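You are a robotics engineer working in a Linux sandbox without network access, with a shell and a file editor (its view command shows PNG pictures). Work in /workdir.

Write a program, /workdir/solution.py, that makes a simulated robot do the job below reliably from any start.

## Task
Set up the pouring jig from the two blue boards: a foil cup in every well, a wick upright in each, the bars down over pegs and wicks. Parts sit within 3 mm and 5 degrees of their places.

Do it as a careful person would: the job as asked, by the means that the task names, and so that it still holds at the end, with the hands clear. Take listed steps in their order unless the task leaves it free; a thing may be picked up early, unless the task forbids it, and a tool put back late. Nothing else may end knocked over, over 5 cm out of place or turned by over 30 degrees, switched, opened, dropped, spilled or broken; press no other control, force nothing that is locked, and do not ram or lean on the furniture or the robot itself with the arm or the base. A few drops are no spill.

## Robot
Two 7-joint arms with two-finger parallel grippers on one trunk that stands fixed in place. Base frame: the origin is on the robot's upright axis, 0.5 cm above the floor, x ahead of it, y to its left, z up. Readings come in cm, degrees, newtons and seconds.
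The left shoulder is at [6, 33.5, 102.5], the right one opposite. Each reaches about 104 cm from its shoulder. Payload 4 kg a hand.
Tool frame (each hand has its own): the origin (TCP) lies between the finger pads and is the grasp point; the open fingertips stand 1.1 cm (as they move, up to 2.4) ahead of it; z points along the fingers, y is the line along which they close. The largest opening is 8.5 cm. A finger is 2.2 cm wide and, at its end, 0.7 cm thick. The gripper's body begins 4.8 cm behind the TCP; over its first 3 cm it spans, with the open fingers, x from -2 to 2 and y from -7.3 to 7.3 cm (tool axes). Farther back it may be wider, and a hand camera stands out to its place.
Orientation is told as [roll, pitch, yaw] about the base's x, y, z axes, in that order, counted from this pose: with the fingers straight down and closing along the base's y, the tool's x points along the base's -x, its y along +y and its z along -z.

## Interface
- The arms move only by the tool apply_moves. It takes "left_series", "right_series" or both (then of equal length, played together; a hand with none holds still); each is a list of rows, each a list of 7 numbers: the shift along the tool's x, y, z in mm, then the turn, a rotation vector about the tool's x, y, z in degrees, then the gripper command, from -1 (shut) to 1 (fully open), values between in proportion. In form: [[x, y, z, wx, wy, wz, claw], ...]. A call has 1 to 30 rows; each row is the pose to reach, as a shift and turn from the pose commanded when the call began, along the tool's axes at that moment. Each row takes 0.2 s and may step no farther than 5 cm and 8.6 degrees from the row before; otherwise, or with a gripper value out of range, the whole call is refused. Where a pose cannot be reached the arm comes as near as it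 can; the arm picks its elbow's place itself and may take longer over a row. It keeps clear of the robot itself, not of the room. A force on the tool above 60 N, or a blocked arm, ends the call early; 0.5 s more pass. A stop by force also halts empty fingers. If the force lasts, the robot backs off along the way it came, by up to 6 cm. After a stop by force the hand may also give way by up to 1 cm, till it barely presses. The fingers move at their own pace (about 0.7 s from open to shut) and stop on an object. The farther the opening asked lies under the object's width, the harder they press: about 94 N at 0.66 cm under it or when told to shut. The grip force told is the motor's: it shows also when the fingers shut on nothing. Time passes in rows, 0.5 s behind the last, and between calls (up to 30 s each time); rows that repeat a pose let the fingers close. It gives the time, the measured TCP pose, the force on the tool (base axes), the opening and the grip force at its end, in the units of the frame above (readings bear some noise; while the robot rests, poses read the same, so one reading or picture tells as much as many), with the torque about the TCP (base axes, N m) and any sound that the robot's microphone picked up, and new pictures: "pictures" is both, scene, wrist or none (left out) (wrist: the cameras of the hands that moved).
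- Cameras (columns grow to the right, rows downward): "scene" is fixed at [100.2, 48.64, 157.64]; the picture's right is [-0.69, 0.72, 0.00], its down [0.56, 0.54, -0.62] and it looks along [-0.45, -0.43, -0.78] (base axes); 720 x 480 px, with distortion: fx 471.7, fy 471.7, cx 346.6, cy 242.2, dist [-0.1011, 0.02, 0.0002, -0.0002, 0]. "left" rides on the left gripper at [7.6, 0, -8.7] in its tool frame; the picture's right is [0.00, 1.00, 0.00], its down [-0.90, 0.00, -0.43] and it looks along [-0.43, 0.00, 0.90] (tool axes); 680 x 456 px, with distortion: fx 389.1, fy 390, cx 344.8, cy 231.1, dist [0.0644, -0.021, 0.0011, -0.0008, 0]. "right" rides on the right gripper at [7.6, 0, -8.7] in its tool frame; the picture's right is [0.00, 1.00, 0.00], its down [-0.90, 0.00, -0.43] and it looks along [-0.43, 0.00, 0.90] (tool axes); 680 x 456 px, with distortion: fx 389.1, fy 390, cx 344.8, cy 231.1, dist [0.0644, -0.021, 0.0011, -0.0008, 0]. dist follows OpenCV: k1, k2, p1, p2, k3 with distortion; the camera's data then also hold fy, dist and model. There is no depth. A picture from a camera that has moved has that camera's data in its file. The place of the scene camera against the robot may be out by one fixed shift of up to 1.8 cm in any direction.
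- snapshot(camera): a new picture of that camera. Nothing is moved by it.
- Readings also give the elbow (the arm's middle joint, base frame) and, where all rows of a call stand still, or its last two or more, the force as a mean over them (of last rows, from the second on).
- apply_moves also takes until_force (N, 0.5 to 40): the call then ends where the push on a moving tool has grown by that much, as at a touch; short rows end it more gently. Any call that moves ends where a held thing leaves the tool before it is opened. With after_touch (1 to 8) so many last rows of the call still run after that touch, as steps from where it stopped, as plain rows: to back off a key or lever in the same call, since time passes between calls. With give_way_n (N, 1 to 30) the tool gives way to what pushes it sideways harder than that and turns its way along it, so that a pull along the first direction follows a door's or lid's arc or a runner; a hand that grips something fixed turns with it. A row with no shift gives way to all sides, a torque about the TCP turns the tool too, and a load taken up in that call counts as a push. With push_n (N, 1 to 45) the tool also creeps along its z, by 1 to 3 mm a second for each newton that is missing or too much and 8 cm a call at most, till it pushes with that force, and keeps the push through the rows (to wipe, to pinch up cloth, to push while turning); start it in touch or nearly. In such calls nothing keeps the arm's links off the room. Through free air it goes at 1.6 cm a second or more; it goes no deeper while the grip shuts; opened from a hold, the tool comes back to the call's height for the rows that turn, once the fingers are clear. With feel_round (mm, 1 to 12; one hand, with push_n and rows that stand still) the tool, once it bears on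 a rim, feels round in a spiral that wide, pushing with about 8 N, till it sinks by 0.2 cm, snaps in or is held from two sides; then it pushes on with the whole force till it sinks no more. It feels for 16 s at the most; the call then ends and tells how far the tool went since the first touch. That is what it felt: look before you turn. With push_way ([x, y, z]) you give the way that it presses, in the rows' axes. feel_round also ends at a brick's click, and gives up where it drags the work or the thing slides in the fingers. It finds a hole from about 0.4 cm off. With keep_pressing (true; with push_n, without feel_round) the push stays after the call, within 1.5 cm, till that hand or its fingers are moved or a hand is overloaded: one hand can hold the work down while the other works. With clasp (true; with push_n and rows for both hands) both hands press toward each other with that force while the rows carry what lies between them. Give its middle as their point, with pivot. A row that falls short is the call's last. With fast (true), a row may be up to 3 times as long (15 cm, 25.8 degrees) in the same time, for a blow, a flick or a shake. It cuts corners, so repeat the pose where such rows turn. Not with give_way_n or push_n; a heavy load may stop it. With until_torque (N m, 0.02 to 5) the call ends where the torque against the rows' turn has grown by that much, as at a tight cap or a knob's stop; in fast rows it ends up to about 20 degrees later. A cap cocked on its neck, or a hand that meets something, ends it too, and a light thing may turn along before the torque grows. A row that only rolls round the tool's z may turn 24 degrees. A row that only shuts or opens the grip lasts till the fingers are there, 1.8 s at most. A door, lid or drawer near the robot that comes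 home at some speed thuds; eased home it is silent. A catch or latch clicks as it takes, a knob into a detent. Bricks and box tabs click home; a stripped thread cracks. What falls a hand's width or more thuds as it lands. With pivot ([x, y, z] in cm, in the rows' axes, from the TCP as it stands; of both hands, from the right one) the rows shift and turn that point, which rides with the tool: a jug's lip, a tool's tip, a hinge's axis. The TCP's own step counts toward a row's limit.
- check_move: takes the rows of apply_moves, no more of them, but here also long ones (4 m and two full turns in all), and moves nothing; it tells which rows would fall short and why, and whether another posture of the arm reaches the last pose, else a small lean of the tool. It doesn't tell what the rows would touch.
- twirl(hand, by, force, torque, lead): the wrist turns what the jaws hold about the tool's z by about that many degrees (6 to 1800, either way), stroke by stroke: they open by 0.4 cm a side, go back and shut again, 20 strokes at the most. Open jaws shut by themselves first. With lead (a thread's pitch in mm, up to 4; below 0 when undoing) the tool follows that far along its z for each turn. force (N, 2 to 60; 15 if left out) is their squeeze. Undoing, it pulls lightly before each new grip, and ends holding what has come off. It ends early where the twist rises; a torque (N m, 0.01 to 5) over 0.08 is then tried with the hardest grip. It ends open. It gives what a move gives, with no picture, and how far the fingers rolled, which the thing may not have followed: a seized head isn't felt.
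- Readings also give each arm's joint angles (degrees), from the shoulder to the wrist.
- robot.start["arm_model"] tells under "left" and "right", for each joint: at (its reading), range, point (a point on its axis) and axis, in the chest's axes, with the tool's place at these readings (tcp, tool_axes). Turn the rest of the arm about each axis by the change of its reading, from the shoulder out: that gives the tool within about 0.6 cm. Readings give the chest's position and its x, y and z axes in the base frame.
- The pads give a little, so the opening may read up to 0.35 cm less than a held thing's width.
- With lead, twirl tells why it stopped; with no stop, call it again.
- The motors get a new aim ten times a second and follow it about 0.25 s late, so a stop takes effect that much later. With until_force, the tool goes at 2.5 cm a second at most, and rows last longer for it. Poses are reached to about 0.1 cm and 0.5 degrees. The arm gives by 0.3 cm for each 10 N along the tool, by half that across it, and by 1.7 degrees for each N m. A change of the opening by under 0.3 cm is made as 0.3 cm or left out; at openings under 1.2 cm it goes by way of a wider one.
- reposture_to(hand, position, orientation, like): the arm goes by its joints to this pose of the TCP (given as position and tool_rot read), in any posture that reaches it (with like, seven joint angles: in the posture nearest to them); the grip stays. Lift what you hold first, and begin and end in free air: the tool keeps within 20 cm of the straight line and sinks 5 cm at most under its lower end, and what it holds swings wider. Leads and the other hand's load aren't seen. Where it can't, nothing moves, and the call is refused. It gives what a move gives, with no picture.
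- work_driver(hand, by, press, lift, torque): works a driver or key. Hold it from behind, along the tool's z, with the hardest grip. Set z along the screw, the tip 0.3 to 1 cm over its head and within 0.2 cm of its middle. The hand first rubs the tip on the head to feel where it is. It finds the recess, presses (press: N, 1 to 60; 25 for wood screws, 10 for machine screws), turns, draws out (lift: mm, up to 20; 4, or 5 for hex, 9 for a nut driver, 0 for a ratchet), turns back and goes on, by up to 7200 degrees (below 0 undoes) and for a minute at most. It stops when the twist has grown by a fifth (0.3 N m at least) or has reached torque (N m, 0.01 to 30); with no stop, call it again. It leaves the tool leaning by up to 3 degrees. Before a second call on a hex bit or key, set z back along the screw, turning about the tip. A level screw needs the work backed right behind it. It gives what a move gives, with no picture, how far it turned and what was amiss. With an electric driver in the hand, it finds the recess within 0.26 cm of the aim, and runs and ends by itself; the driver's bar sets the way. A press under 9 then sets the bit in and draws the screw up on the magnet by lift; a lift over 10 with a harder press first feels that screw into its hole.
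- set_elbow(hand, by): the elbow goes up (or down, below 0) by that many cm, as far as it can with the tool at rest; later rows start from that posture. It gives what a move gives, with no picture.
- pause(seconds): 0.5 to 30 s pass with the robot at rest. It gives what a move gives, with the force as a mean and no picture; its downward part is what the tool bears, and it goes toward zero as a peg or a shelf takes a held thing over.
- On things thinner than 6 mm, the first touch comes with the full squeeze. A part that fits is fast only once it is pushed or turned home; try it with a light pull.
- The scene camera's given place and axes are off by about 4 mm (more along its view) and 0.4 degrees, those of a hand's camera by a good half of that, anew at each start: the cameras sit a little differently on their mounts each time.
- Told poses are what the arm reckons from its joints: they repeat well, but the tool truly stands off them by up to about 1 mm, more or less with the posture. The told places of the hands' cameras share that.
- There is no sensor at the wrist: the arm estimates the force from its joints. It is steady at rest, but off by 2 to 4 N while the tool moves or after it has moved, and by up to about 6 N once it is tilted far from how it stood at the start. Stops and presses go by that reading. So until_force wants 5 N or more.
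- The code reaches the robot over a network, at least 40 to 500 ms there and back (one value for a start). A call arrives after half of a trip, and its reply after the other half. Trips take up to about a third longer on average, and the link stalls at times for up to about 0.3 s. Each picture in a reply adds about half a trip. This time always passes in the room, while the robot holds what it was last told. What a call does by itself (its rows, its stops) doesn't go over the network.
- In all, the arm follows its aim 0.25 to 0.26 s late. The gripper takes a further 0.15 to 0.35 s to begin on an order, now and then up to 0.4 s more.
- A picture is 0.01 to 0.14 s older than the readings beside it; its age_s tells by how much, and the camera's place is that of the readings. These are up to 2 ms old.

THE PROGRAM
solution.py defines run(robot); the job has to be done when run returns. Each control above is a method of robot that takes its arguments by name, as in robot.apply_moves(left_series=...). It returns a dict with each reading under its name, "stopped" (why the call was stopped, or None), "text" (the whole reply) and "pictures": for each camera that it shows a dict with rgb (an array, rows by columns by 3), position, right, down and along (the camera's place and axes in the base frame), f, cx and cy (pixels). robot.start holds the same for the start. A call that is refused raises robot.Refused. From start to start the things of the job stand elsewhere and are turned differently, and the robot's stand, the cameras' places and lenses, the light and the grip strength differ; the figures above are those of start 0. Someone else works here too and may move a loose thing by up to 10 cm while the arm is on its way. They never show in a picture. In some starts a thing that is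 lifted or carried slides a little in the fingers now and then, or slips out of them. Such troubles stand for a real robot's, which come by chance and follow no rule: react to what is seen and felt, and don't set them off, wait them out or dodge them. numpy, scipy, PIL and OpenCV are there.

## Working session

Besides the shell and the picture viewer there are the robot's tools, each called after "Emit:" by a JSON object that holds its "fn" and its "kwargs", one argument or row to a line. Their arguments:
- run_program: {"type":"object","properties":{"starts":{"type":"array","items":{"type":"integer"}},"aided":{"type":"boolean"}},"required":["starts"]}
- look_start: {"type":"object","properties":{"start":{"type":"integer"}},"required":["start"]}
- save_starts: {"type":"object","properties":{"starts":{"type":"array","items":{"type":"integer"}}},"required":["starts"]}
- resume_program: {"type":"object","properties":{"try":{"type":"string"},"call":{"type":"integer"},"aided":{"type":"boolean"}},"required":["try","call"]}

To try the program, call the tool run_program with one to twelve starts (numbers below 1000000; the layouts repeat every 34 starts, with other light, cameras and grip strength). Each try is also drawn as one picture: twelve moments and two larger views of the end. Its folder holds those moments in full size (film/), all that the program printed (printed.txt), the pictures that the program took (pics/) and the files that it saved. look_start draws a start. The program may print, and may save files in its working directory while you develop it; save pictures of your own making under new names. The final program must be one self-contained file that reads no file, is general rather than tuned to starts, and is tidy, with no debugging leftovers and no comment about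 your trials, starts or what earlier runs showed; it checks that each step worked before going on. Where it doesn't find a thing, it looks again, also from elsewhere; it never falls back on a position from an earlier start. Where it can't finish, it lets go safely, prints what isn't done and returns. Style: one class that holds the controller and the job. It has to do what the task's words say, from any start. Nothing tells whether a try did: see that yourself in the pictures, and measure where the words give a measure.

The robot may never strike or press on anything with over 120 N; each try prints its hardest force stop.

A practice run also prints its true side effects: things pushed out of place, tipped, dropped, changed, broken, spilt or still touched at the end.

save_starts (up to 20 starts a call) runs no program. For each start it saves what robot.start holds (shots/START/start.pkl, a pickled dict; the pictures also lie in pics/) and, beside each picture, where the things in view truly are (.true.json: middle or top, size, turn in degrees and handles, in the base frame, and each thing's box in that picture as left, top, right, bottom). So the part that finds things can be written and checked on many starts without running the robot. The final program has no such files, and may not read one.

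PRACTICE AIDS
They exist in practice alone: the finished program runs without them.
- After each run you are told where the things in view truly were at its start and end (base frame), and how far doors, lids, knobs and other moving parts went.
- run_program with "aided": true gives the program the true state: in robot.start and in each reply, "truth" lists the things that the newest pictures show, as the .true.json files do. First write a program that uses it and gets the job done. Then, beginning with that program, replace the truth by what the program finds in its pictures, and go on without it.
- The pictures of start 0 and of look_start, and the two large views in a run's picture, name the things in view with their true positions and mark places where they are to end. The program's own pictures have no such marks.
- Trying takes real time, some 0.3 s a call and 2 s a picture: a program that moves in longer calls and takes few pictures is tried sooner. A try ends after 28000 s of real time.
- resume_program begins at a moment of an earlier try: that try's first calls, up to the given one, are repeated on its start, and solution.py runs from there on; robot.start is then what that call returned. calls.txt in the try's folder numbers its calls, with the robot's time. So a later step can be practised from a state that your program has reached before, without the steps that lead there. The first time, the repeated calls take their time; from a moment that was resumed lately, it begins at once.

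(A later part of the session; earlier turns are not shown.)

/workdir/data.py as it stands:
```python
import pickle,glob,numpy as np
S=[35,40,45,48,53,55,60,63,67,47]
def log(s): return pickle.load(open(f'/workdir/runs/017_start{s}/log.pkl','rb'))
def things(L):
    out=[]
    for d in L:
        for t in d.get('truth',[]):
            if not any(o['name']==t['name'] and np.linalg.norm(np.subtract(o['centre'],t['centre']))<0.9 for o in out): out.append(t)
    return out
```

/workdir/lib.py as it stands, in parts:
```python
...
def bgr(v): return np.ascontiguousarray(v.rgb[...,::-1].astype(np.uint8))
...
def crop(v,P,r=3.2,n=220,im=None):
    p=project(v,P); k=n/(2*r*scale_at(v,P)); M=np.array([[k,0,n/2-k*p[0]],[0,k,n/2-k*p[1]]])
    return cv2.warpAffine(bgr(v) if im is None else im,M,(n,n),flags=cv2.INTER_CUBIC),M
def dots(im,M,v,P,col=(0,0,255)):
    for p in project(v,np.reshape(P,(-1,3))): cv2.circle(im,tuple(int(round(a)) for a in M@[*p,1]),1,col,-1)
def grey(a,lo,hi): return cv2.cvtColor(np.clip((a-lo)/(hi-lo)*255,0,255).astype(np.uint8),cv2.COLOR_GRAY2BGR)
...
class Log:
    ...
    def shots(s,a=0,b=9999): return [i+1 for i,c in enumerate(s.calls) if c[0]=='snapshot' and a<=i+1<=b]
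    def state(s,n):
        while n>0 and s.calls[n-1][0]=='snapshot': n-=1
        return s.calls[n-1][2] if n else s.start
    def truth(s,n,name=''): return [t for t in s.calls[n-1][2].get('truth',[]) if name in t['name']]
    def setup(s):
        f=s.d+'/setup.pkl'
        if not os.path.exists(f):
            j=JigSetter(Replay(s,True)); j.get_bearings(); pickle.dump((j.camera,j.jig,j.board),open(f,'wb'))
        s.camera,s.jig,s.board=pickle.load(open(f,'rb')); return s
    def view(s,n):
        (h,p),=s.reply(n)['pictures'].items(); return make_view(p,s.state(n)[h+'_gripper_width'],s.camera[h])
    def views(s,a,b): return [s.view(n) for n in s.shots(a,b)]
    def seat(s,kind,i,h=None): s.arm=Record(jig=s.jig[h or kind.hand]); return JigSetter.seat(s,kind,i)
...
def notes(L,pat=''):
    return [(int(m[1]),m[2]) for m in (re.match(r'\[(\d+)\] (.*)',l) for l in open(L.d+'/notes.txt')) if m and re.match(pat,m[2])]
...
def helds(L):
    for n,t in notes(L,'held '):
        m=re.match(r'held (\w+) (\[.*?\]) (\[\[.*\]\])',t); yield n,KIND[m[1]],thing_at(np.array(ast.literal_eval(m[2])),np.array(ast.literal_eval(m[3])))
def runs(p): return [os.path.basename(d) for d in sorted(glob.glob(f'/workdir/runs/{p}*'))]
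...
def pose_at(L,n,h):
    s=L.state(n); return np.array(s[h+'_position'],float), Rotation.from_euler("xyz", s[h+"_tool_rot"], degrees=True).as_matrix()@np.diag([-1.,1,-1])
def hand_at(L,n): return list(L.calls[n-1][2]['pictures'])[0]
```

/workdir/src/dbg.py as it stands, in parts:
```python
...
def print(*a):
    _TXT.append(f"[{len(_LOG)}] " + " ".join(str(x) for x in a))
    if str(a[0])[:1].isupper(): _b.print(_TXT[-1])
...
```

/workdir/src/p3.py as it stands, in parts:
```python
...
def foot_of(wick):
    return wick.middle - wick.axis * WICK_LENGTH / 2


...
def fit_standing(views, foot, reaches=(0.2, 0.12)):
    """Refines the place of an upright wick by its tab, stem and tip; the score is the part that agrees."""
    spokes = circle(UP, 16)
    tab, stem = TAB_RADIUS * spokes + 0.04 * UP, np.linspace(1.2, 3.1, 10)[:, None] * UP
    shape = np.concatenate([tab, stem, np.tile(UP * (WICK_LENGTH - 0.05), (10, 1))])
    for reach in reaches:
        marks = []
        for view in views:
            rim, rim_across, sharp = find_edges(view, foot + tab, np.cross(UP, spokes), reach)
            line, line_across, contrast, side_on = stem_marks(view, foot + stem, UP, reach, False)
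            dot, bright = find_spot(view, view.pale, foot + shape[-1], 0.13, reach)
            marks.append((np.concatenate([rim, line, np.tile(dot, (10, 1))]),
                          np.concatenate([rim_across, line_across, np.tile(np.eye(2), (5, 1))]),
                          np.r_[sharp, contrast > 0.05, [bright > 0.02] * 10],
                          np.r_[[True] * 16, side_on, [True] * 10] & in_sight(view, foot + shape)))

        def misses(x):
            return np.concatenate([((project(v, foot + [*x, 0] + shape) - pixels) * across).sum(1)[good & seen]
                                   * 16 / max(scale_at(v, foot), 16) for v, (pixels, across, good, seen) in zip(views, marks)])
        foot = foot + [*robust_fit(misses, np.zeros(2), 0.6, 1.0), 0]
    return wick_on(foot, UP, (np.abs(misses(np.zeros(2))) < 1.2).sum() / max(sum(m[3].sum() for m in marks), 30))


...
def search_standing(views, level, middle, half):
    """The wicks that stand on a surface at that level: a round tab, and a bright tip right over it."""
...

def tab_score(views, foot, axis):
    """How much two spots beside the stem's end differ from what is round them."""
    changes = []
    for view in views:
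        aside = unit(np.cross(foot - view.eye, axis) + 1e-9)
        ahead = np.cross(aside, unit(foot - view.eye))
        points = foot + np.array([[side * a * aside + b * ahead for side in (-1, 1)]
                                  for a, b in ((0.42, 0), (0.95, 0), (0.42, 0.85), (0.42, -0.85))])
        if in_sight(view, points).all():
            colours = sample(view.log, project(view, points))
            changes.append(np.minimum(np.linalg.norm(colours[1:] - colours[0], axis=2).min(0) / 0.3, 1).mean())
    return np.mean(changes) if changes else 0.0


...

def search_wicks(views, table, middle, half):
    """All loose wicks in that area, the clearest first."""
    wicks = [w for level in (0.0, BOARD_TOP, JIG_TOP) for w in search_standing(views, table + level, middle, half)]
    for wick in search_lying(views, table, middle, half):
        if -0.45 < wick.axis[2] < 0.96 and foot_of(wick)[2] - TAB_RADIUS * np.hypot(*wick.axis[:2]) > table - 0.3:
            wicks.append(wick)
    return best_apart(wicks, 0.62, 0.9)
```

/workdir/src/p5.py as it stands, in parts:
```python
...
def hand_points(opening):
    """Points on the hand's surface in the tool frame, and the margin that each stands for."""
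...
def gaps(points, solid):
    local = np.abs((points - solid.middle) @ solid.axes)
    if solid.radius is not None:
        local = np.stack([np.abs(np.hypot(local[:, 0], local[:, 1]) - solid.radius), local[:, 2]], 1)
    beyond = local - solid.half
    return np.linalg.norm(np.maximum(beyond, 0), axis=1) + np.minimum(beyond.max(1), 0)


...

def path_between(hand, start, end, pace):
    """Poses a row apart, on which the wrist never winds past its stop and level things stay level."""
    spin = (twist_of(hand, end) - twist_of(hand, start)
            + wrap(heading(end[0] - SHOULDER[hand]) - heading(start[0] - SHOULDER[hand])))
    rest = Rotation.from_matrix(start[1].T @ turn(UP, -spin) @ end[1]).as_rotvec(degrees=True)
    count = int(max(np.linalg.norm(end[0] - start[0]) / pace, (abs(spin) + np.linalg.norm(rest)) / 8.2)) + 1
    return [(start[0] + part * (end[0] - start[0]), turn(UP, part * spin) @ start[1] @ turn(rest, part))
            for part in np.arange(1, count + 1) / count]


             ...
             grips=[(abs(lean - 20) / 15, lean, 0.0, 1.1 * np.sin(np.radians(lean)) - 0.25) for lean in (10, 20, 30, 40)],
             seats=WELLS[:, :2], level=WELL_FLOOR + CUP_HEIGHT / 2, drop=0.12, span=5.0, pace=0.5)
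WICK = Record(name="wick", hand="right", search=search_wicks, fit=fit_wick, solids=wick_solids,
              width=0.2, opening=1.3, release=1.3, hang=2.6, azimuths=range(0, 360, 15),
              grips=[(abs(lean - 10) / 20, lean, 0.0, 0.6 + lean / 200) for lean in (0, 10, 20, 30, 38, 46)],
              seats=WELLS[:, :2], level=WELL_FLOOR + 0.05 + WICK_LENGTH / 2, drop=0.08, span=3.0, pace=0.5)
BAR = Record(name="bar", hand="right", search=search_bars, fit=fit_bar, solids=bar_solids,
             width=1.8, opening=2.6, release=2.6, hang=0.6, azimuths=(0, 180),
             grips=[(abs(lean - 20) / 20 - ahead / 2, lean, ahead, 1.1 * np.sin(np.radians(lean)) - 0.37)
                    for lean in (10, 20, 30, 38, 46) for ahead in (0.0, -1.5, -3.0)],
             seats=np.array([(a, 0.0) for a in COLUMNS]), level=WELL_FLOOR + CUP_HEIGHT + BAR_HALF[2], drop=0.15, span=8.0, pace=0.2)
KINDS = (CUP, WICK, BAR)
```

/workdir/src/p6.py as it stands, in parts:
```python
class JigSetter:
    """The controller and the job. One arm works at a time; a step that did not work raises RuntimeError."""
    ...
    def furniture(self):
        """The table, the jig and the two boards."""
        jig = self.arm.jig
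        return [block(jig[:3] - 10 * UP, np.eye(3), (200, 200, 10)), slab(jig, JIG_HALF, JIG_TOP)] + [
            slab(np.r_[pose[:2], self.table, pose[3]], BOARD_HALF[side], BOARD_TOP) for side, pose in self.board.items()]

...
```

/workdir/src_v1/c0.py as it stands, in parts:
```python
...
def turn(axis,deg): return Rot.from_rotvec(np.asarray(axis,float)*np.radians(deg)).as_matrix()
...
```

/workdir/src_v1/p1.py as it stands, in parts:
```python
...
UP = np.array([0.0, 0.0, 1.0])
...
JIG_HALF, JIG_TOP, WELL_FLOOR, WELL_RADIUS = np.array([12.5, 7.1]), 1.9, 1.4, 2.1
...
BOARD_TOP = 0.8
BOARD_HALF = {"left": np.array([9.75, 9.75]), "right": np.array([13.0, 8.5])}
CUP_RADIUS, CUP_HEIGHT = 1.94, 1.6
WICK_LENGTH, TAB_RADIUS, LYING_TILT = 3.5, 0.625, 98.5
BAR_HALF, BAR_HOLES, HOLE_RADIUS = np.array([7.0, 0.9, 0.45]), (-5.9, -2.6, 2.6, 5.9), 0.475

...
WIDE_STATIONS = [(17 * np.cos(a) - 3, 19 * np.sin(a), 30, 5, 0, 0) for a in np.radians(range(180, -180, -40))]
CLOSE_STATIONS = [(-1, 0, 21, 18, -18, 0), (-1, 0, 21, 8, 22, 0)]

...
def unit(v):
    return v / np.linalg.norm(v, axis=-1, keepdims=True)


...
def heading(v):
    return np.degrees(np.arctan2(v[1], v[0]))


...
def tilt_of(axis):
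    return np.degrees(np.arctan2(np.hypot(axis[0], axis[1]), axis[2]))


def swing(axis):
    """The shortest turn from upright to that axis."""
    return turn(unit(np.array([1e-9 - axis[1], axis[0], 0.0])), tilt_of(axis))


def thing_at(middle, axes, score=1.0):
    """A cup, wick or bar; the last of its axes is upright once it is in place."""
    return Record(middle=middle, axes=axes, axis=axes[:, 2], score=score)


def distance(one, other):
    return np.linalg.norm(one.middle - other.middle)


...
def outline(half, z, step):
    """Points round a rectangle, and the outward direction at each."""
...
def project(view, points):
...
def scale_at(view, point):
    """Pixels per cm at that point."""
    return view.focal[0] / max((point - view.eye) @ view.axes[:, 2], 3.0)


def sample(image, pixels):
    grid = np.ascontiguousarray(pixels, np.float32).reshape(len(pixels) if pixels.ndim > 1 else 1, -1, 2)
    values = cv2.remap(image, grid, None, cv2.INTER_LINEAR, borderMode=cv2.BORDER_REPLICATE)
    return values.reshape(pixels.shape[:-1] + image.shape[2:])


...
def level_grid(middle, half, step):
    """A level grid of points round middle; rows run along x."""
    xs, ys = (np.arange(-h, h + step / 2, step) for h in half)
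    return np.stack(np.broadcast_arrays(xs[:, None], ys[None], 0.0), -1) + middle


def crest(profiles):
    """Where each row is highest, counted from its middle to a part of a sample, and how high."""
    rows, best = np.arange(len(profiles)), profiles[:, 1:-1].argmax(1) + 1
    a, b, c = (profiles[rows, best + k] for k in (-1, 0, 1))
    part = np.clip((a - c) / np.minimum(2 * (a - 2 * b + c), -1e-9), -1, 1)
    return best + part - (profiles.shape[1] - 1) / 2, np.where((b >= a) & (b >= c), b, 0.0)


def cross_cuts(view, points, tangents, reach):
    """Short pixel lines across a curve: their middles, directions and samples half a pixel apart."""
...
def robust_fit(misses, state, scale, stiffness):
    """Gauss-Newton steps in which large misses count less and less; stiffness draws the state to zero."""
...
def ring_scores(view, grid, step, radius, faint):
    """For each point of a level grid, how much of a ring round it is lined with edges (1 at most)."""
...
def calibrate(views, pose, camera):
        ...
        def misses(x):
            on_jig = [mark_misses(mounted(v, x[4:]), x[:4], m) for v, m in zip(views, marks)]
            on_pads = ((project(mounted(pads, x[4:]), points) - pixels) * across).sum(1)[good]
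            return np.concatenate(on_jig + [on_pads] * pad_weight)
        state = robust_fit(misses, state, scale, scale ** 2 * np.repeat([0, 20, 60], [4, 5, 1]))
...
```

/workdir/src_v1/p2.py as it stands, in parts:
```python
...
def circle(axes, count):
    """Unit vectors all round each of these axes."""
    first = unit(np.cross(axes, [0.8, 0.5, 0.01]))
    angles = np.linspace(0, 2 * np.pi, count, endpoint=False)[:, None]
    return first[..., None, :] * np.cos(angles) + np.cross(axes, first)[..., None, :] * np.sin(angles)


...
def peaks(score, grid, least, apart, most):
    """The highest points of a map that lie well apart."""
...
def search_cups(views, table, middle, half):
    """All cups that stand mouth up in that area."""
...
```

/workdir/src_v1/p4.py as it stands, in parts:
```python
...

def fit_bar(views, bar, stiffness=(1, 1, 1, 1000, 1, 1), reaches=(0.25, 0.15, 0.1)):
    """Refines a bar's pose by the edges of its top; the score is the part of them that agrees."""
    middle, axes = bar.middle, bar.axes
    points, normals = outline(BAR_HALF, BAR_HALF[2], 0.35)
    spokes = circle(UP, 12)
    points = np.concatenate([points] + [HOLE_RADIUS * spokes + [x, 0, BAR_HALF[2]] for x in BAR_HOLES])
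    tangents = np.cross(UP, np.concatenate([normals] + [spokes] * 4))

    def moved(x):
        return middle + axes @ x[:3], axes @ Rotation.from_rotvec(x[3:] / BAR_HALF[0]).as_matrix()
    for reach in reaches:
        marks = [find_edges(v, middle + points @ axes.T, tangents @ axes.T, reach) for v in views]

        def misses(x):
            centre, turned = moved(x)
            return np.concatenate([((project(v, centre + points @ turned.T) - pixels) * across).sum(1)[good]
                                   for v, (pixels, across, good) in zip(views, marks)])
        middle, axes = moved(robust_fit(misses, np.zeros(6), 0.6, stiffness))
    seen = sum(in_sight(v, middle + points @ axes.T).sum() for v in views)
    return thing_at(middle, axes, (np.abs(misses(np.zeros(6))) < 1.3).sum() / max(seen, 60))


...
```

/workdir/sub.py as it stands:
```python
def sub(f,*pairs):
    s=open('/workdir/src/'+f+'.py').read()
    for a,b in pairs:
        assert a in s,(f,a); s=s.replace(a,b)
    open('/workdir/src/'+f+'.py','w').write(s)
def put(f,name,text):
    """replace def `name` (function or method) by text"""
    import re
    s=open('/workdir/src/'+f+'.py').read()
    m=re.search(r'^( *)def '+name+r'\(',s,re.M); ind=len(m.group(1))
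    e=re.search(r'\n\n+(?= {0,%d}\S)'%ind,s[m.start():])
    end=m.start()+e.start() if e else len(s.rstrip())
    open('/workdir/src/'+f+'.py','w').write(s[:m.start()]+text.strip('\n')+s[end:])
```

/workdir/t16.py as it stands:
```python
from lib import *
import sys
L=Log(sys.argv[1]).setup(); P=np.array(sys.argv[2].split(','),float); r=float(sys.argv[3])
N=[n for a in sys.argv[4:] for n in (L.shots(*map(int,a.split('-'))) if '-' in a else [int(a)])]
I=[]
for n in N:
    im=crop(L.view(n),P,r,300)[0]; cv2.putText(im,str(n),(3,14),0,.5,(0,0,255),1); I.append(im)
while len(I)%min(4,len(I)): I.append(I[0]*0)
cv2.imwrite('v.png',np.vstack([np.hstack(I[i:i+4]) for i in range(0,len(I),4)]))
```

```bash
cd /workdir && cat > t20.py <<'E'
from lib import *
import sys
# every lying-wick grasp: lean, gap of finger model over each furniture at touch, result
for d in runs(sys.argv[1]):
    L=Log(d).setup(); R=[n for n,t in notes(L,'righting')]
    for n,t in notes(L,'approach wick'):
        if not any(0<n-r<6 for r in R): continue
        h=hand_at(L,n); p=np.array(re.match(r'approach (\w+) \[(.*?)\]',t)[2].split(),float)
        j=JigSetter.__new__(JigSetter); j.arm=Record(jig=L.jig[h]); j.board=L.board; j.table=L.jig[h][2]; o=''
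        for m in range(n+1,n+10):
            if L.calls[m-1][0]=='snapshot': break
            P=pose_at(L,m,h); w=L.state(m)[h+'_gripper_width']; pts=P[0]+hand_points(round(w,1))[0]@P[1].T
            g=[round(float(gaps(pts,s).min()),2) for s in j.furniture()]; g=[g[0],g[1],g[3]]
            if L.state(m)['stopped'] and w>1: o+=f' touch {g}'
            if w<.6: o+=f' shut {g} w {w} lean {tilt_of(-P[1][:,2]):.0f} roll {np.degrees(P[1][2,1]):.0f}'; break
        print(d[9:],n,round(p[2]-j.table,2),[t for r,t in notes(L,'righting') if r<n][-1][9:],o)
E
python3 t20.py 019; python3 t16.py 019_start82 59.1,-13.5,77 5 402-408 418-420
```

```text
101 301 0.53 6.1 [(26, 73), (52, 67)]  touch [-0.02, 0.53, 0.51] shut [0.19, 0.62, 0.61] w 0.21 lean 25 roll 0
101 351 0.13 8.9 [(10, -101), (12, -5)] 
101 479 0.18 10.6 [(3, -101), (4, -4)] 
101 550 0.04 13.1 [(1, 78), (4, 131)] 
101 762 0.48 8.7 [(12, -3), (12, -131)]  shut [-0.03, 9.0, 2.43] w 0.24 lean 12 roll 0
101 781 1.19 4.7 [(56, 49), (23, -7)]  touch [0.89, 5.29, 0.09] shut [0.97, 5.56, 0.17] w 0.21 lean 55 roll -0
69 322 1.54 5.6 [(14, 58), (38, 59)]  shut [0.99, 0.67, 0.9] w 0.23 lean 14 roll 14
72 394 0.55 8.4 [(12, -14), (11, 133)]  shut [0.47, 8.52, 2.17] w 0.0 lean 12 roll -0
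72 458 0.56 10.1 [(27, -17), (27, -131)]  shut [-0.05, 7.62, 1.88] w 0.25 lean 27 roll -0
72 477 1.24 4.4 [(55, 51), (23, 19)]  touch [0.84, 5.35, 0.04] shut [0.97, 5.6, 0.17] w 0.25 lean 55 roll 0
82 408 0.43 6.4 [(26, 66), (52, 74)]  touch [-0.01, 0.4, 0.7] shut [0.25, 0.41, 0.85] w 0.0 lean 26 roll 0
82 445 0.37 8.1 [(33, -116), (45, 99)]  touch [-0.03, 0.85, 0.2] shut [0.19, 0.97, 0.39] w 0.24 lean 33 roll 0
82 566 0.37 6.9 [(11, -15), (12, 0)]  touch [-0.03, 8.89, 1.61] shut [0.09, 9.39, 1.61] w 0.24 lean 11 roll 0
82 665 0.46 3.8 [(57, 99), (23, -1)]  shut [-0.02, 31.62, 1.85] w 0.24 lean 57 roll 0
82 703 0.36 6.3 [(41, 132), (47, 71)]  touch [-0.05, 10.7, 2.75] shut [0.04, 11.24, 3.06] w 0.24 lean 41 roll 0
87 489 0.49 8.6 [(12, -4), (12, 133)]  shut [0.01, 6.52, 1.69] w 0.24 lean 12 roll -0
87 508 1.27 4.5 [(56, -45), (23, 11)]  touch [0.75, 6.13, -0.05] shut [0.86, 6.21, 0.06] w 0.24 lean 56 roll -0
89 426 0.38 9.8 [(19, -9), (19, 120)]  touch [-0.02, 10.03, 1.97] shut [0.11, 10.13, 2.04] w 0.23 lean 19 roll -0
89 442 1.2 4.6 [(48, -61), (40, -104)]  touch [0.78, 1.78, -0.02] shut [0.88, 1.89, 0.08] w 0.23 lean 48 roll -0
94 461 0.31 8.7 [(9, -99), (12, -1)] 
94 515 0.67 4.3 [(36, 80), (55, -63)]  shut [-0.07, 1.04, 1.71] w 0.22 lean 36 roll 0
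94 552 0.38 7.7 [(4, 59), (75, -57)]  touch [-0.05, 2.64, 1.37] shut [0.06, 2.72, 1.54] w 0.25 lean 4 roll 0
```

View /workdir/v.png

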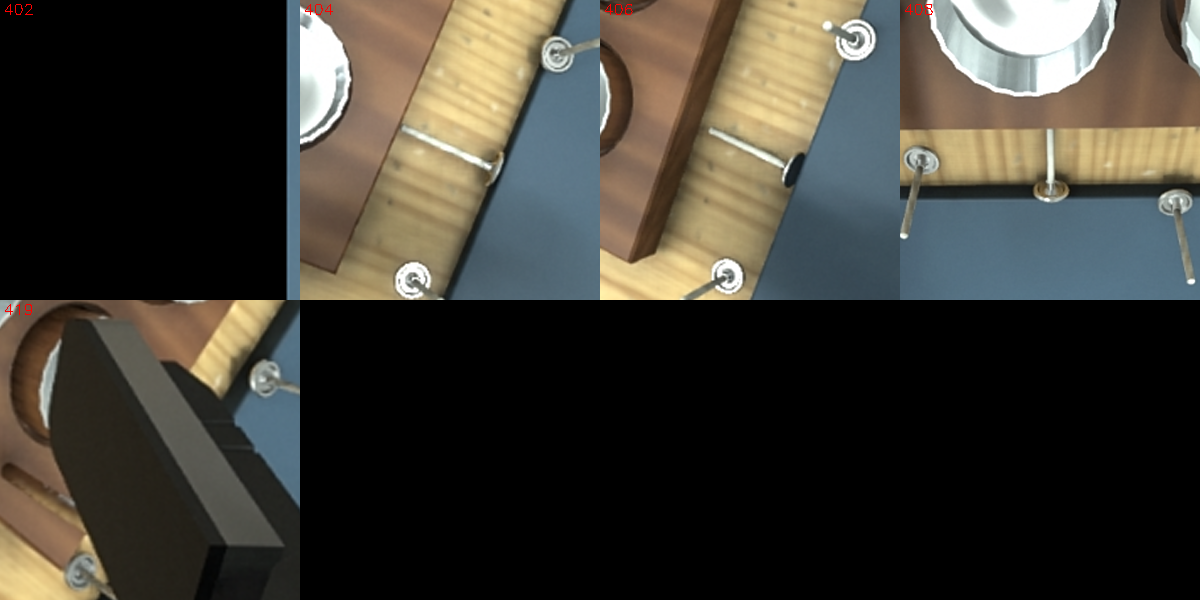

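```bash
cd /workdir && cat > t21.py <<'E'
from lib import *
L=Log('019_start82').setup(); I=[]
for a,b in ((164,170),(205,211)):
    V=L.views(a,b)[-3:]; t=min(L.truth(b,'foil cup'),key=lambda t:abs(t['centre'][1]-3.6)+abs(t['centre'][0]-65)); c=np.array(t['centre']); print(t['centre'],t['tilt'],L.shots(a,b))
    for W in (V[:2],V): print([(p.middle,round(tilt_of(p.axis)),round(p.score,2)) for p in search_cups(W,L.jig['left'][2],c,(3,3))])
    p=search_cups(V[:2],L.jig['left'][2],c,(3,3))[0]; R=[]
    for v in V:
        im,M=crop(v,c+.5*UP,3,260); dots(im,M,v,p.middle+.8*p.axis+CUP_RADIUS*circle(p.axis,30)); R.append(im)
    R.append(crop(V[0],c+.5*UP,3,260,grey(V[0].pale,2.5,5.6))[0]); I.append(np.hstack(R))
print([t for n,t in notes(L,'survey cup')][1][:400])
cv2.imwrite('v.png',np.vstack(I))
E
python3 t21.py
```

```text
[65.0, 3.6, 79.1] 12 [164, 166, 168, 170]
[(array([65.23,  4.04, 78.62]), 23, np.float64(0.84))]
[(array([65.27,  4.02, 78.64]), 23, np.float64(0.84))]
[65.0, 3.7, 79.1] 11 [205, 207, 209, 211]
[(array([65.23,  4.19, 78.59]), 26, np.float64(0.88))]
[(array([65.28,  4.16, 78.58]), 26, np.float64(0.83))]
survey cup [([50.2, 34.7, 77.7], 13, 0.98), ([65.0, 3.6, 79.1], 12, 0.95), ([60.1, 38.5, 77.9], 20, 0.93), ([52.5, 17.5, 78.0], 24, 0.89), ([71.0, 23.3, 78.0], 24, 0.88)]
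```

View /workdir/v.png

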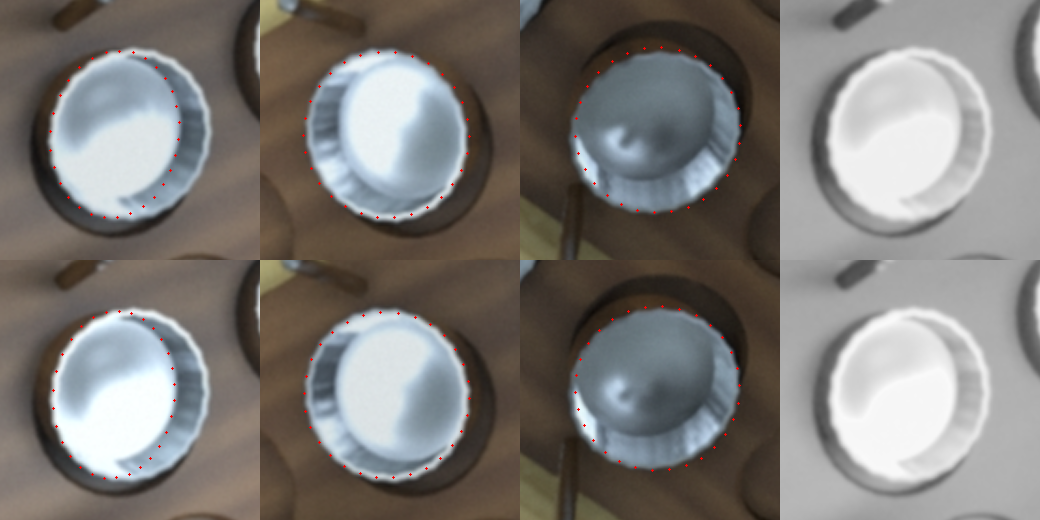

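```bash
cd /workdir && python3 - <<'E'
from sub import *
sub('p1',("CUP_RADIUS, CUP_HEIGHT = 1.94, 1.6","CUP_RADIUS, CUP_HEIGHT, CUP_FLOOR = 1.94, 1.6, 1.58"),
("WICK_LENGTH, TAB_RADIUS, LYING_TILT = 3.5, 0.625, 98.5","WICK_LENGTH, TAB_RADIUS = 3.5, 0.625\nLYING_TILT, LYING_HEIGHT = 98.5, 0.38   # how a wick rests on its tab's edge and its tip"),
("BAR_HALF, BAR_HOLES, HOLE_RADIUS = np.array([7.0, 0.9, 0.45]), (-5.9, -2.6, 2.6, 5.9), 0.475",
 "BAR_HALF, BAR_HOLES, HOLE_RADII = np.array([7.0, 0.9, 0.45]), (-5.9, -2.6, 2.6, 5.9), (0.51, 0.45, 0.45, 0.51)"),
("CLOSE_STATIONS = [(-1, 0, 21, 18, -18, 0), (-1, 0, 21, 8, 22, 0)]","CLOSE_STATIONS = [(-1, 0, 21, 24, -17, 0), (-1, 0, 21, 24, 17, 0), (-1, 0, 21, -8, 0, 0)]"))
sub('p5',("level=WELL_FLOOR + 0.05 + WICK_LENGTH / 2, drop=0.08","level=CUP_FLOOR + WICK_LENGTH / 2, drop=0.03"))
sub('p4',("spokes = circle(UP, 12)","spokes = circle(UP, 20)"),
("[HOLE_RADIUS * spokes + [x, 0, BAR_HALF[2]] for x in BAR_HOLES]","[r * spokes + [x, 0, BAR_HALF[2]] for x, r in zip(BAR_HOLES, HOLE_RADII)]"),
("outline(BAR_HALF, BAR_HALF[2], 0.35)","outline(BAR_HALF, BAR_HALF[2], 0.6)"),
("""* across).sum(1)[good]
                                   for v""","""* across).sum(1)[good]
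                                   * 16 / max(scale_at(v, middle), 16) for v"""))
sub('p3',("for level in (0.0, BOARD_TOP, JIG_TOP) for w in search_standing(views, table + level, middle, half)]",
"for level in (0.0, BOARD_TOP, CUP_FLOOR, JIG_TOP)\n             for w in search_standing(views, table + level, middle, half)]"),
("""            wicks.append(wick)
""","""            wicks.append(at_rest(wick, table))
"""),
("def search_wicks(",'''def at_rest(wick, table):
    """The wick as it must be if it lies flat on the table, a board or the jig; otherwise as it was seen."""
    for height in table + LYING_HEIGHT + np.array([0.0, BOARD_TOP, JIG_TOP]):
        if abs(wick.middle[2] - height) < 0.25 and abs(tilt_of(wick.axis) - LYING_TILT) < 8:
            axis = turn(UP, heading(wick.axis)) @ turn([0, 1, 0], LYING_TILT) @ UP
            return thing_at(np.array([*wick.middle[:2], height]), swing(axis), wick.score)
    return wick


def search_wicks('''),
("def tab_score(",'''def search_cup_floor(views, seat):
    """What looks most like a wick that stands anywhere in the cup round that seat."""
    step, foot = 0.05, foot_of(seat)
    grid = level_grid(foot, (2.0, 2.0), step)
    tabs = sum(ring_scores(v, grid, step, TAB_RADIUS, 0.03) for v in views) * (np.linalg.norm(grid - foot, axis=2) < 1.25)
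    return max((fit_standing(views, spot) for spot in [foot] + peaks(tabs, grid, 0.0, 0.25, 3)), key=lambda w: w.score)


def tab_score('''))
sub('p5',("def path_between(",'''def slid(kind, view, part, axes):
    """A held part as that view shows it, wherever it may have slid or turned to between the pads."""
    way = np.cross(axes[:, 1], part.axis)
    fits = [kind.fit([view], thing_at(part.middle + shift * way, turn(axes[:, 1], pitch) @ part.axes))
            for shift, pitch in product(np.linspace(-1.6, 1.6, 9), (-kind.sag, 0, kind.sag))]
    return max(fits, key=lambda fit: fit.score - distance(fit, part) / 15 - np.linalg.norm(fit.axis - part.axis) / 5)


def path_between('''),("span=5.0,","span=5.0, sag=20,"),("span=8.0,","span=8.0, sag=8,"))
E
cat > t22.py <<'E'
from lib import *
import sys
for d in runs('019'):
    L=Log(d).setup(); E=[]; B=[]; t0=time.time()
    for n,kind,p in helds(L):
        if kind is WICK: continue
        h=hand_at(L,n); v=L.view(n); P=pose_at(L,n,h); q=slid(kind,v,p,P[1]); R=turn(UP,heading(P[1][:,0]))
        e=np.r_[(q.middle-p.middle)@R,np.degrees(q.axis-p.axis)@R[:,:2],q.score]
        if kind is BAR: B.append(e); continue
        t=min(L.truth(n,'foil cup'),key=lambda t:np.linalg.norm(t['centre']-p.middle))
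        if np.abs(e[:2]).max()>.15 or abs(e[2])>.3 or np.abs(e[3:5]).max()>5 or q.score<.5: print('  ',n,e,'true',(t['centre']-p.middle)@R,t['tilt'])
        else: E.append(e)
    print(d[9:],'cup',np.mean(E,0),np.std(E,0),round(time.time()-t0))
    if B: print('   bar',np.mean(B,0),np.std(B,0))
E
python3 t22.py
```

```text
   76 [-0.01  0.08 -0.03 -3.6  -7.28  0.43] true [-0.09  0.    0.05] 2
   95 [ 0.08  0.07 -0.05 -2.94 -7.01  0.43] true [ 0.1  -0.02 -0.01] 1
   112 [ 0.03  0.07 -0.   -2.83 -7.3   0.42] true [-0.03 -0.02  0.05] 1
   133 [ 0.1   0.02  0.05 -3.91 -6.03  0.42] true [ 0.1  -0.05  0.05] 1
   186 [ 0.06  0.11  0.01 -1.61 -9.2   0.43] true [ 0.05 -0.02  0.13] 1
   203 [ 0.03  0.09 -0.02 -3.61 -7.43  0.42] true [ 0.   -0.01  0.05] 2
   220 [-0.06  0.06  0.08 -3.5  -6.35  0.43] true [-0.11  0.02 -0.05] 1
   239 [ 0.06 -0.05 -0.34 -1.63 -0.57  0.47] true [0.01 0.05 0.  ] 0
101 cup nan nan 2
   76 [ 0.04  0.13 -0.02 -2.28 -6.81  0.47] true [ 0.04 -0.    0.08] 1
   119 [ 0.06  0.12  0.07 -2.35 -6.32  0.43] true [-0.02  0.09  0.05] 1
   142 [-0.05  0.12  0.11 -1.1  -6.43  0.43] true [-0.18  0.01  0.08] 1
   161 [ 0.06  0.06 -0.01 -0.89 -7.02  0.38] true [0.05 0.   0.15] 1
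   206 [ 0.1   0.08  0.08 -1.9  -6.73  0.43] true [ 0.06 -0.01  0.16] 1
   223 [ 0.    0.13  0.   -0.41 -7.08  0.43] true [-0.    0.06  0.11] 0
   240 [ 0.01  0.12  0.07 -1.41 -6.97  0.43] true [-0.04  0.06  0.2 ] 1
   259 [ 0.04  0.14  0.01 -1.63 -6.02  0.43] true [-0.03  0.07  0.08] 0
69 cup nan nan 3
   bar [-0.02 -0.02  0.09  0.43  0.01  0.82] [0.03 0.05 0.07 0.42 0.01 0.05]
   78 [ 0.06  0.14 -0.07 -4.63 -6.27  0.45] true [0.02 0.05 0.04] 2
   99 [ 0.06  0.14 -0.08 -4.1  -5.9   0.43] true [0.06 0.06 0.06] 1
   120 [ 0.08  0.13 -0.13 -2.04 -7.03  0.42] true [ 0.03 -0.   -0.01] 1
   137 [ 0.03  0.14  0.01 -3.72 -6.46  0.43] true [-0.    0.01  0.05] 1
   154 [ 0.07  0.09  0.02 -4.6  -6.72  0.43] true [ 0.05 -0.02  0.  ] 1
   171 [-0.04  0.11  0.   -2.22 -7.58  0.42] true [-0.1   0.01  0.04] 1
   188 [-0.03  0.18 -0.04 -2.41 -7.55  0.42] true [-0.    0.09  0.07] 1
   229 [ 0.05  0.15 -0.08 -0.93 -7.89  0.45] true [0.   0.04 0.  ] 1
72 cup nan nan 3
   bar [ 0.05 -0.02  0.1   1.36 -0.    0.88] [0.03 0.02 0.04 0.86 0.01 0.01]
   80 [ 0.01  0.05 -0.02 -0.05 -7.54  0.43] true [-0.02 -0.02  0.04] 1
   99 [ 0.01  0.14 -0.15  0.22 -7.94  0.47] true [-0.03  0.06 -0.08] 0
   122 [ 0.04  0.12 -0.06  1.32 -8.64  0.43] true [-0.04  0.05  0.06] 1
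   141 [-0.04  0.12 -0.07 -1.04 -6.34  0.47] true [-0.1   0.01 -0.1 ] 1
   158 [ 0.12  0.13  0.12 -2.47 -7.16  0.45] true [-0.01  0.05  0.08] 0
   177 [ 0.04  0.12  0.06 -2.55 -5.78  0.43] true [-0.04  0.06 -0.01] 1
   194 [ 0.06  0.12 -0.02 -2.07 -7.08  0.45] true [-0.1   0.03 -0.07] 1
   217 [ 0.24  0.07 -0.04 -3.33 -5.28  0.45] true [ 0.11 -0.02 -0.04] 1
78 cup nan nan 4
   bar [ 0.01 -0.03  0.12  0.61  0.    0.84] [0.01 0.02 0.09 0.64 0.   0.06]
   78 [ 0.04  0.19 -0.13 -2.03 -7.82  0.45] true [0.06 0.   0.05] 1
   95 [ 0.07  0.17 -0.07 -5.27 -5.77  0.45] true [ 0.02  0.08 -0.06] 2
   112 [ 0.09  0.12 -0.02 -0.21 -8.77  0.43] true [ 0.02 -0.05  0.06] 2
   135 [  0.39   0.23  -0.1   -2.07 -10.98   0.48] true [0.39 0.12 0.09] 3
   176 [  0.07   0.05   0.2  -14.57 -10.4    0.43] true [0.19 0.02 0.61] 18
   219 [ 0.63  0.13  0.08  2.44 -2.85  0.42] true [ 0.59 -0.01  0.29] 26
   264 [-0.09  0.   -0.17  1.81 -4.79  0.4 ] true [-0.04 -0.   -0.08] 2
   281 [-0.04  0.13 -0.14 -0.63 -5.75  0.45] true [-0.02 -0.02  0.02] 2
   302 [ 0.01  0.14 -0.03 -1.3  -7.67  0.45] true [-0.02 -0.05  0.06] 1
   323 [ 0.09  0.18 -0.03 -3.12 -6.38  0.45] true [0.   0.02 0.01] 0
   346 [ 0.28  0.17 -0.14 -2.25 -8.15  0.43] true [0.31 0.   0.12] 4
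82 cup nan nan 4
   bar [-0.03 -0.02  0.07  0.21  0.    0.89] [0.05 0.03 0.04 0.34 0.01 0.04]
   76 [-0.05 -0.01  0.12 -2.4  -1.18  0.47] true [-0.01 -0.09  0.07] 2
   126 [ 0.06 -0.01  0.08 -2.63 -0.2   0.45] true [ 0.13 -0.05  0.02] 2
   172 [-0.07  0.    0.03 -1.44  0.01  0.47] true [-0.03 -0.04  0.05] 2
   191 [-0.13  0.05 -0.23  0.02 -2.79  0.45] true [-0.17  0.02  0.06] 2
   208 [-0.14  0.04  0.09  1.45 -2.68  0.45] true [-0.02 -0.01  0.06] 2
   225 [-0.1  -0.08 -0.09  0.02  5.89  0.43] true [-0.09  0.03  0.08] 1
   246 [-0.05 -0.11  0.   -1.58  5.95  0.42] true [-0.01 -0.07  0.18] 0
   267 [ 0.03  0.11  0.15 -4.85 -3.56  0.42] true [-0.09 -0.02  0.2 ] 1
   284 [ 0.04 -0.09 -0.04 -2.03  5.49  0.45] true [ 0.09 -0.08  0.03] 1
   337 [ 0.07  0.   -0.28 -2.17  0.36  0.45] true [ 0.1   0.02 -0.06] 1
87 cup nan nan 4
   bar [-0.03  0.03 -0.11  1.28 -0.02  0.84] [0.01 0.02 0.1  1.   0.02 0.04]
   80 [ 0.04  0.08  0.03 -3.9  -6.1   0.43] true [0.04 0.03 0.06] 1
   139 [-0.04  0.1   0.04 -2.95 -6.63  0.45] true [-0.09  0.1   0.04] 1
   160 [-0.02  0.09  0.2  -4.   -4.82  0.38] true [-0.04  0.03  0.05] 1
   179 [-0.05  0.12  0.03 -2.37 -7.51  0.43] true [-0.    0.06  0.06] 1
   196 [-0.07  0.12  0.03 -2.85 -6.93  0.43] true [-0.04  0.03  0.08] 1
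   217 [-0.06  0.11  0.01 -1.96 -8.55  0.43] true [0.   0.   0.03] 1
   240 [ 0.    0.11 -0.02 -0.65 -6.92  0.43] true [-0.01  0.02  0.  ] 1
   263 [-0.05  0.12 -0.04 -1.35 -7.52  0.43] true [-0.04  0.    0.  ] 1
89 cup nan nan 4
   bar [-0.03 -0.04 -0.03  0.78 -0.    0.86] [0.08 0.01 0.07 1.09 0.   0.05]
   122 [ 0.06  0.11 -0.03 -5.09 -6.14  0.43] true [ 0.   -0.1   0.04] 1
   143 [ 0.11  0.13 -0.05 -3.41 -7.06  0.43] true [ 0.19 -0.06  0.07] 1
   162 [ 0.13  0.12  0.1  -5.1  -6.29  0.4 ] true [ 0.1  -0.12  0.08] 1
   183 [ 0.07  0.21 -0.09 -3.26 -8.7   0.45] true [0.1  0.01 0.08] 1
   200 [-0.67 -0.08  0.12  3.25  3.55  0.18] true [ 2.12 -5.4  -5.54] 0
   241 [ 0.09  0.08 -0.07 -4.16 -7.4   0.45] true [ 0.19 -0.08  0.06] 2
   262 [ 0.14  0.14 -0.06 -3.01 -6.71  0.43] true [ 0.22 -0.04 -0.01] 1
   279 [ 0.06  0.14 -0.04 -3.69 -6.75  0.47] true [ 0.07 -0.07  0.06] 1
   296 [ 0.17  0.   -0.27 -3.17 -0.92  0.48] true [ 0.21 -0.1   0.09] 1
94 cup nan nan 4
   bar [-0.03  0.01  0.11  0.16  0.01  0.82] [0.02 0.01 0.05 0.39 0.01 0.02]
numpy/_core/fromnumeric.py:3860: RuntimeWarning: Mean of empty slice.
  return _methods._mean(a, axis=axis, dtype=dtype,
numpy/_core/_methods.py:144: RuntimeWarning: invalid value encountered in scalar divide
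  ret = ret.dtype.type(ret / rcount)
numpy/_core/_methods.py:222: RuntimeWarning: Degrees of freedom <= 0 for slice
  ret = _var(a, axis=axis, dtype=dtype, out=out, ddof=ddof,
numpy/_core/_methods.py:180: RuntimeWarning: invalid value encountered in divide
  arrmean = um.true_divide(arrmean, div, out=arrmean,
numpy/_core/_methods.py:214: RuntimeWarning: invalid value encountered in scalar divide
  ret = ret.dtype.type(ret / rcount)
```

```bash
cd /workdir && python3 - <<'E'
from sub import *
put('p2','fit_cup','''
def fit_cup(views, cup, held=False):
    """Refines a cup's rim; its score is the part of the rim that lies on edges.

    A held cup can only shift across its own y and turn about it.
    """
    rim, axes = cup.middle + cup.axis * CUP_HEIGHT / 2, cup.axes
    for reach in (0.3, 0.2, 0.15):
        spokes, marks = circle(axes[:, 2], 48), []
        for view in views:
            pixels, across, cuts = cross_cuts(view, rim + CUP_RADIUS * spokes, np.cross(axes[:, 2], spokes), reach)
            pale = cv2.GaussianBlur(np.exp(sample(view.pale, cuts)), (9, 1), 1.4)
            outward = np.sign(((pixels - project(view, rim)) * across).sum(1))[:, None]
            shift, drop = crest((pale[:, :-2] - pale[:, 2:]) * outward)
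            marks.append((pixels + across * shift[:, None] / 2, across, drop > 0.02 * pale.mean(1),
                          sample(view.free, cuts).min(1) > 0.99))

        def misses(x):
            points = rim + axes @ x[:3] + (CUP_RADIUS + x[5]) * (spokes + np.cross(axes[:, :2] @ x[3:5], spokes))
            return np.concatenate([((project(v, points) - pixels) * across).sum(1)[sharp & free] / scale_at(v, rim)
                                   for v, (pixels, across, sharp, free) in zip(views, marks)]) * 15
        state = robust_fit(misses, np.zeros(6), 0.8, [1, 1 + 1e6 * held, 10, 60 + 1e6 * held, 60, 2000])
        score = (np.abs(misses(state)) < 1.2).sum() / max(sum(m[3].sum() for m in marks), min(24 * len(views), 60))
        rim, axes = rim + axes @ state[:3], axes @ Rotation.from_rotvec([*state[3:5], 0]).as_matrix()
    return thing_at(rim - axes[:, 2] * CUP_HEIGHT / 2, swing(axes[:, 2]), score)
''')
E
cat > t22.py <<'E'
from lib import *
I=[]
for d,N in (('019_start82',(78,135,176,219)),('019_start72',(78,188)),('019_start94',(200,296))):
    L=Log(d).setup()
    for n,kind,p in helds(L):
        if n not in N: continue
        v=L.view(n); P=pose_at(L,n,'left'); y=P[1][:,1]; a=unit(p.axis-(p.axis@y)*y); q=fit_cup([v],thing_at(p.middle,np.stack([np.cross(y,a),y,a],1)),True)
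        b=bgr(v); b[v.free<.5]//=2; im,M=crop(v,p.middle+.8*UP,2.8,300,b); dots(im,M,v,q.middle+.8*q.axis+CUP_RADIUS*circle(q.axis,40)); I.append(im)
cv2.imwrite('v.png',np.vstack([np.hstack(I[:4]),np.hstack(I[4:])]))
E
python3 t22.py
```

```text
(no output)
```

View /workdir/v.png

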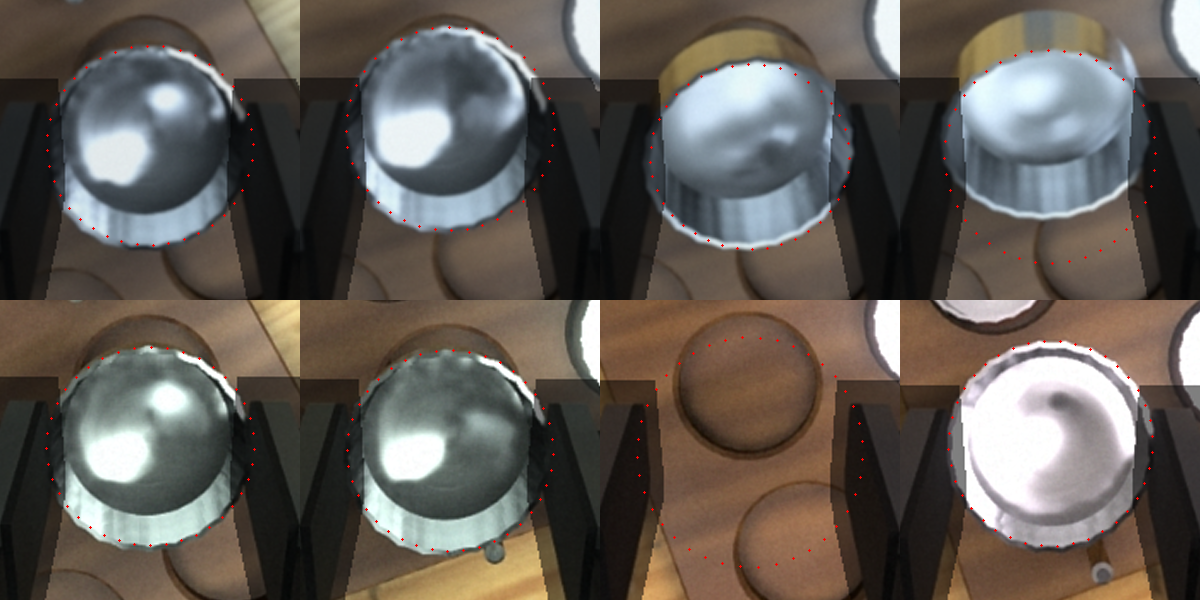

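```bash
cd /workdir && python3 - <<'E'
from sub import *
sub('p2',("A held cup can only shift across its own y and turn about it.","A held cup is only shifted, square to its own y."),
("[1, 1 + 1e6 * held, 10, 60 + 1e6 * held, 60, 2000]","[1, 1e6, 100, 1e6, 1e6, 2000] if held else [1, 1, 10, 60, 60, 2000]"))
sub('p4',("def fit_bar(views, bar, stiffness=(1, 1, 1, 1000, 1, 1), reaches=(0.25, 0.15, 0.1)):","def fit_bar(views, bar, held=False):"),
("for reach in reaches:","for reach in (0.25, 0.15, 0.1):"),("0.6, stiffness))","0.6, [1, 1, 1 + 30 * held, 1000, 1, 1]))"))
put('p5','slid','''
def slid(kind, view, part, closing):
    """A held part as that view shows it, wherever it may have slid or turned to between the pads."""
    way = unit(np.cross(closing, part.axis))
    axes = np.stack([way, np.cross(part.axis, way), part.axis], 1)
    fits = [kind.fit([view], thing_at(part.middle + shift * way, turn(closing, pitch) @ axes), held=True)
            for shift, pitch in product(np.linspace(-1.6, 1.6, 11), kind.pitches)]
    return max(fits, key=lambda fit: fit.score - distance(fit, part) / 15 - np.linalg.norm(fit.axis - part.axis) / 2)
''')
sub('p5',("sag=20","pitches=range(-24, 25, 12)"),("sag=8","pitches=(-8, 0, 8)"))
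E
cat > t22.py <<'E'
from lib import *
import sys
E=[];B=[]
for d in runs(sys.argv[1]):
    L=Log(d).setup()
    for n,kind,p in helds(L):
        if kind is WICK: continue
        h=hand_at(L,n); v=L.view(n); P=pose_at(L,n,h); q=slid(kind,v,p,P[1][:,1]); R=turn(UP,heading(P[1][:,0]))
        e=np.r_[(q.middle-p.middle)@R,np.degrees(q.axis-p.axis)@R[:,0],q.score]
        if kind is BAR: B.append(e); continue
        t=min(L.truth(n,'foil cup'),key=lambda t:np.linalg.norm(t['centre']-p.middle)); te=(t['centre']-p.middle)@R
        if np.abs(e[:2]).max()>.22 or abs(e[2])>.3 or abs(e[3])>5 or q.score<.6: print('  ',d[9:],n,e,'true',te,t['tilt'])
        else: E.append(np.r_[e,te,e[0]-te[0]])
print('cup',np.mean(E,0),np.std(E,0),np.min(E,0)[4]); print('bar',np.mean(B,0),np.std(B,0),np.min(B,0)[4])
E
python3 t22.py 019 | tail -22
```

```text
   82 135 [ 0.36 -0.   -0.03 -0.    0.74] true [0.39 0.12 0.09] 3
   82 176 [0.3  0.   0.38 0.01 0.63] true [0.19 0.02 0.61] 18
   82 219 [  0.48  -0.    -0.   -23.3    0.88] true [ 0.59 -0.01  0.29] 26
   82 264 [-0.2  -0.   -0.23 11.91  1.  ] true [-0.04 -0.   -0.08] 2
   82 346 [ 0.26  0.   -0.09 -0.    0.78] true [0.31 0.   0.12] 4
   89 196 [-0.26  0.   -0.22 11.91  1.  ] true [-0.04  0.03  0.08] 1
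   94 200 [ 0.48 -0.   -0.08 -0.    0.34] true [ 2.12 -5.4  -5.54] 0
cup [ 0.    0.   -0.05 -0.    0.91  0.01  0.    0.05 -0.01] [0.07 0.   0.07 0.   0.08 0.08 0.05 0.06 0.06] 0.7307692307692307
bar [-0.01 -0.01  0.04  0.5   0.85] [0.05 0.03 0.1  0.69 0.05] 0.7450980392156863
```

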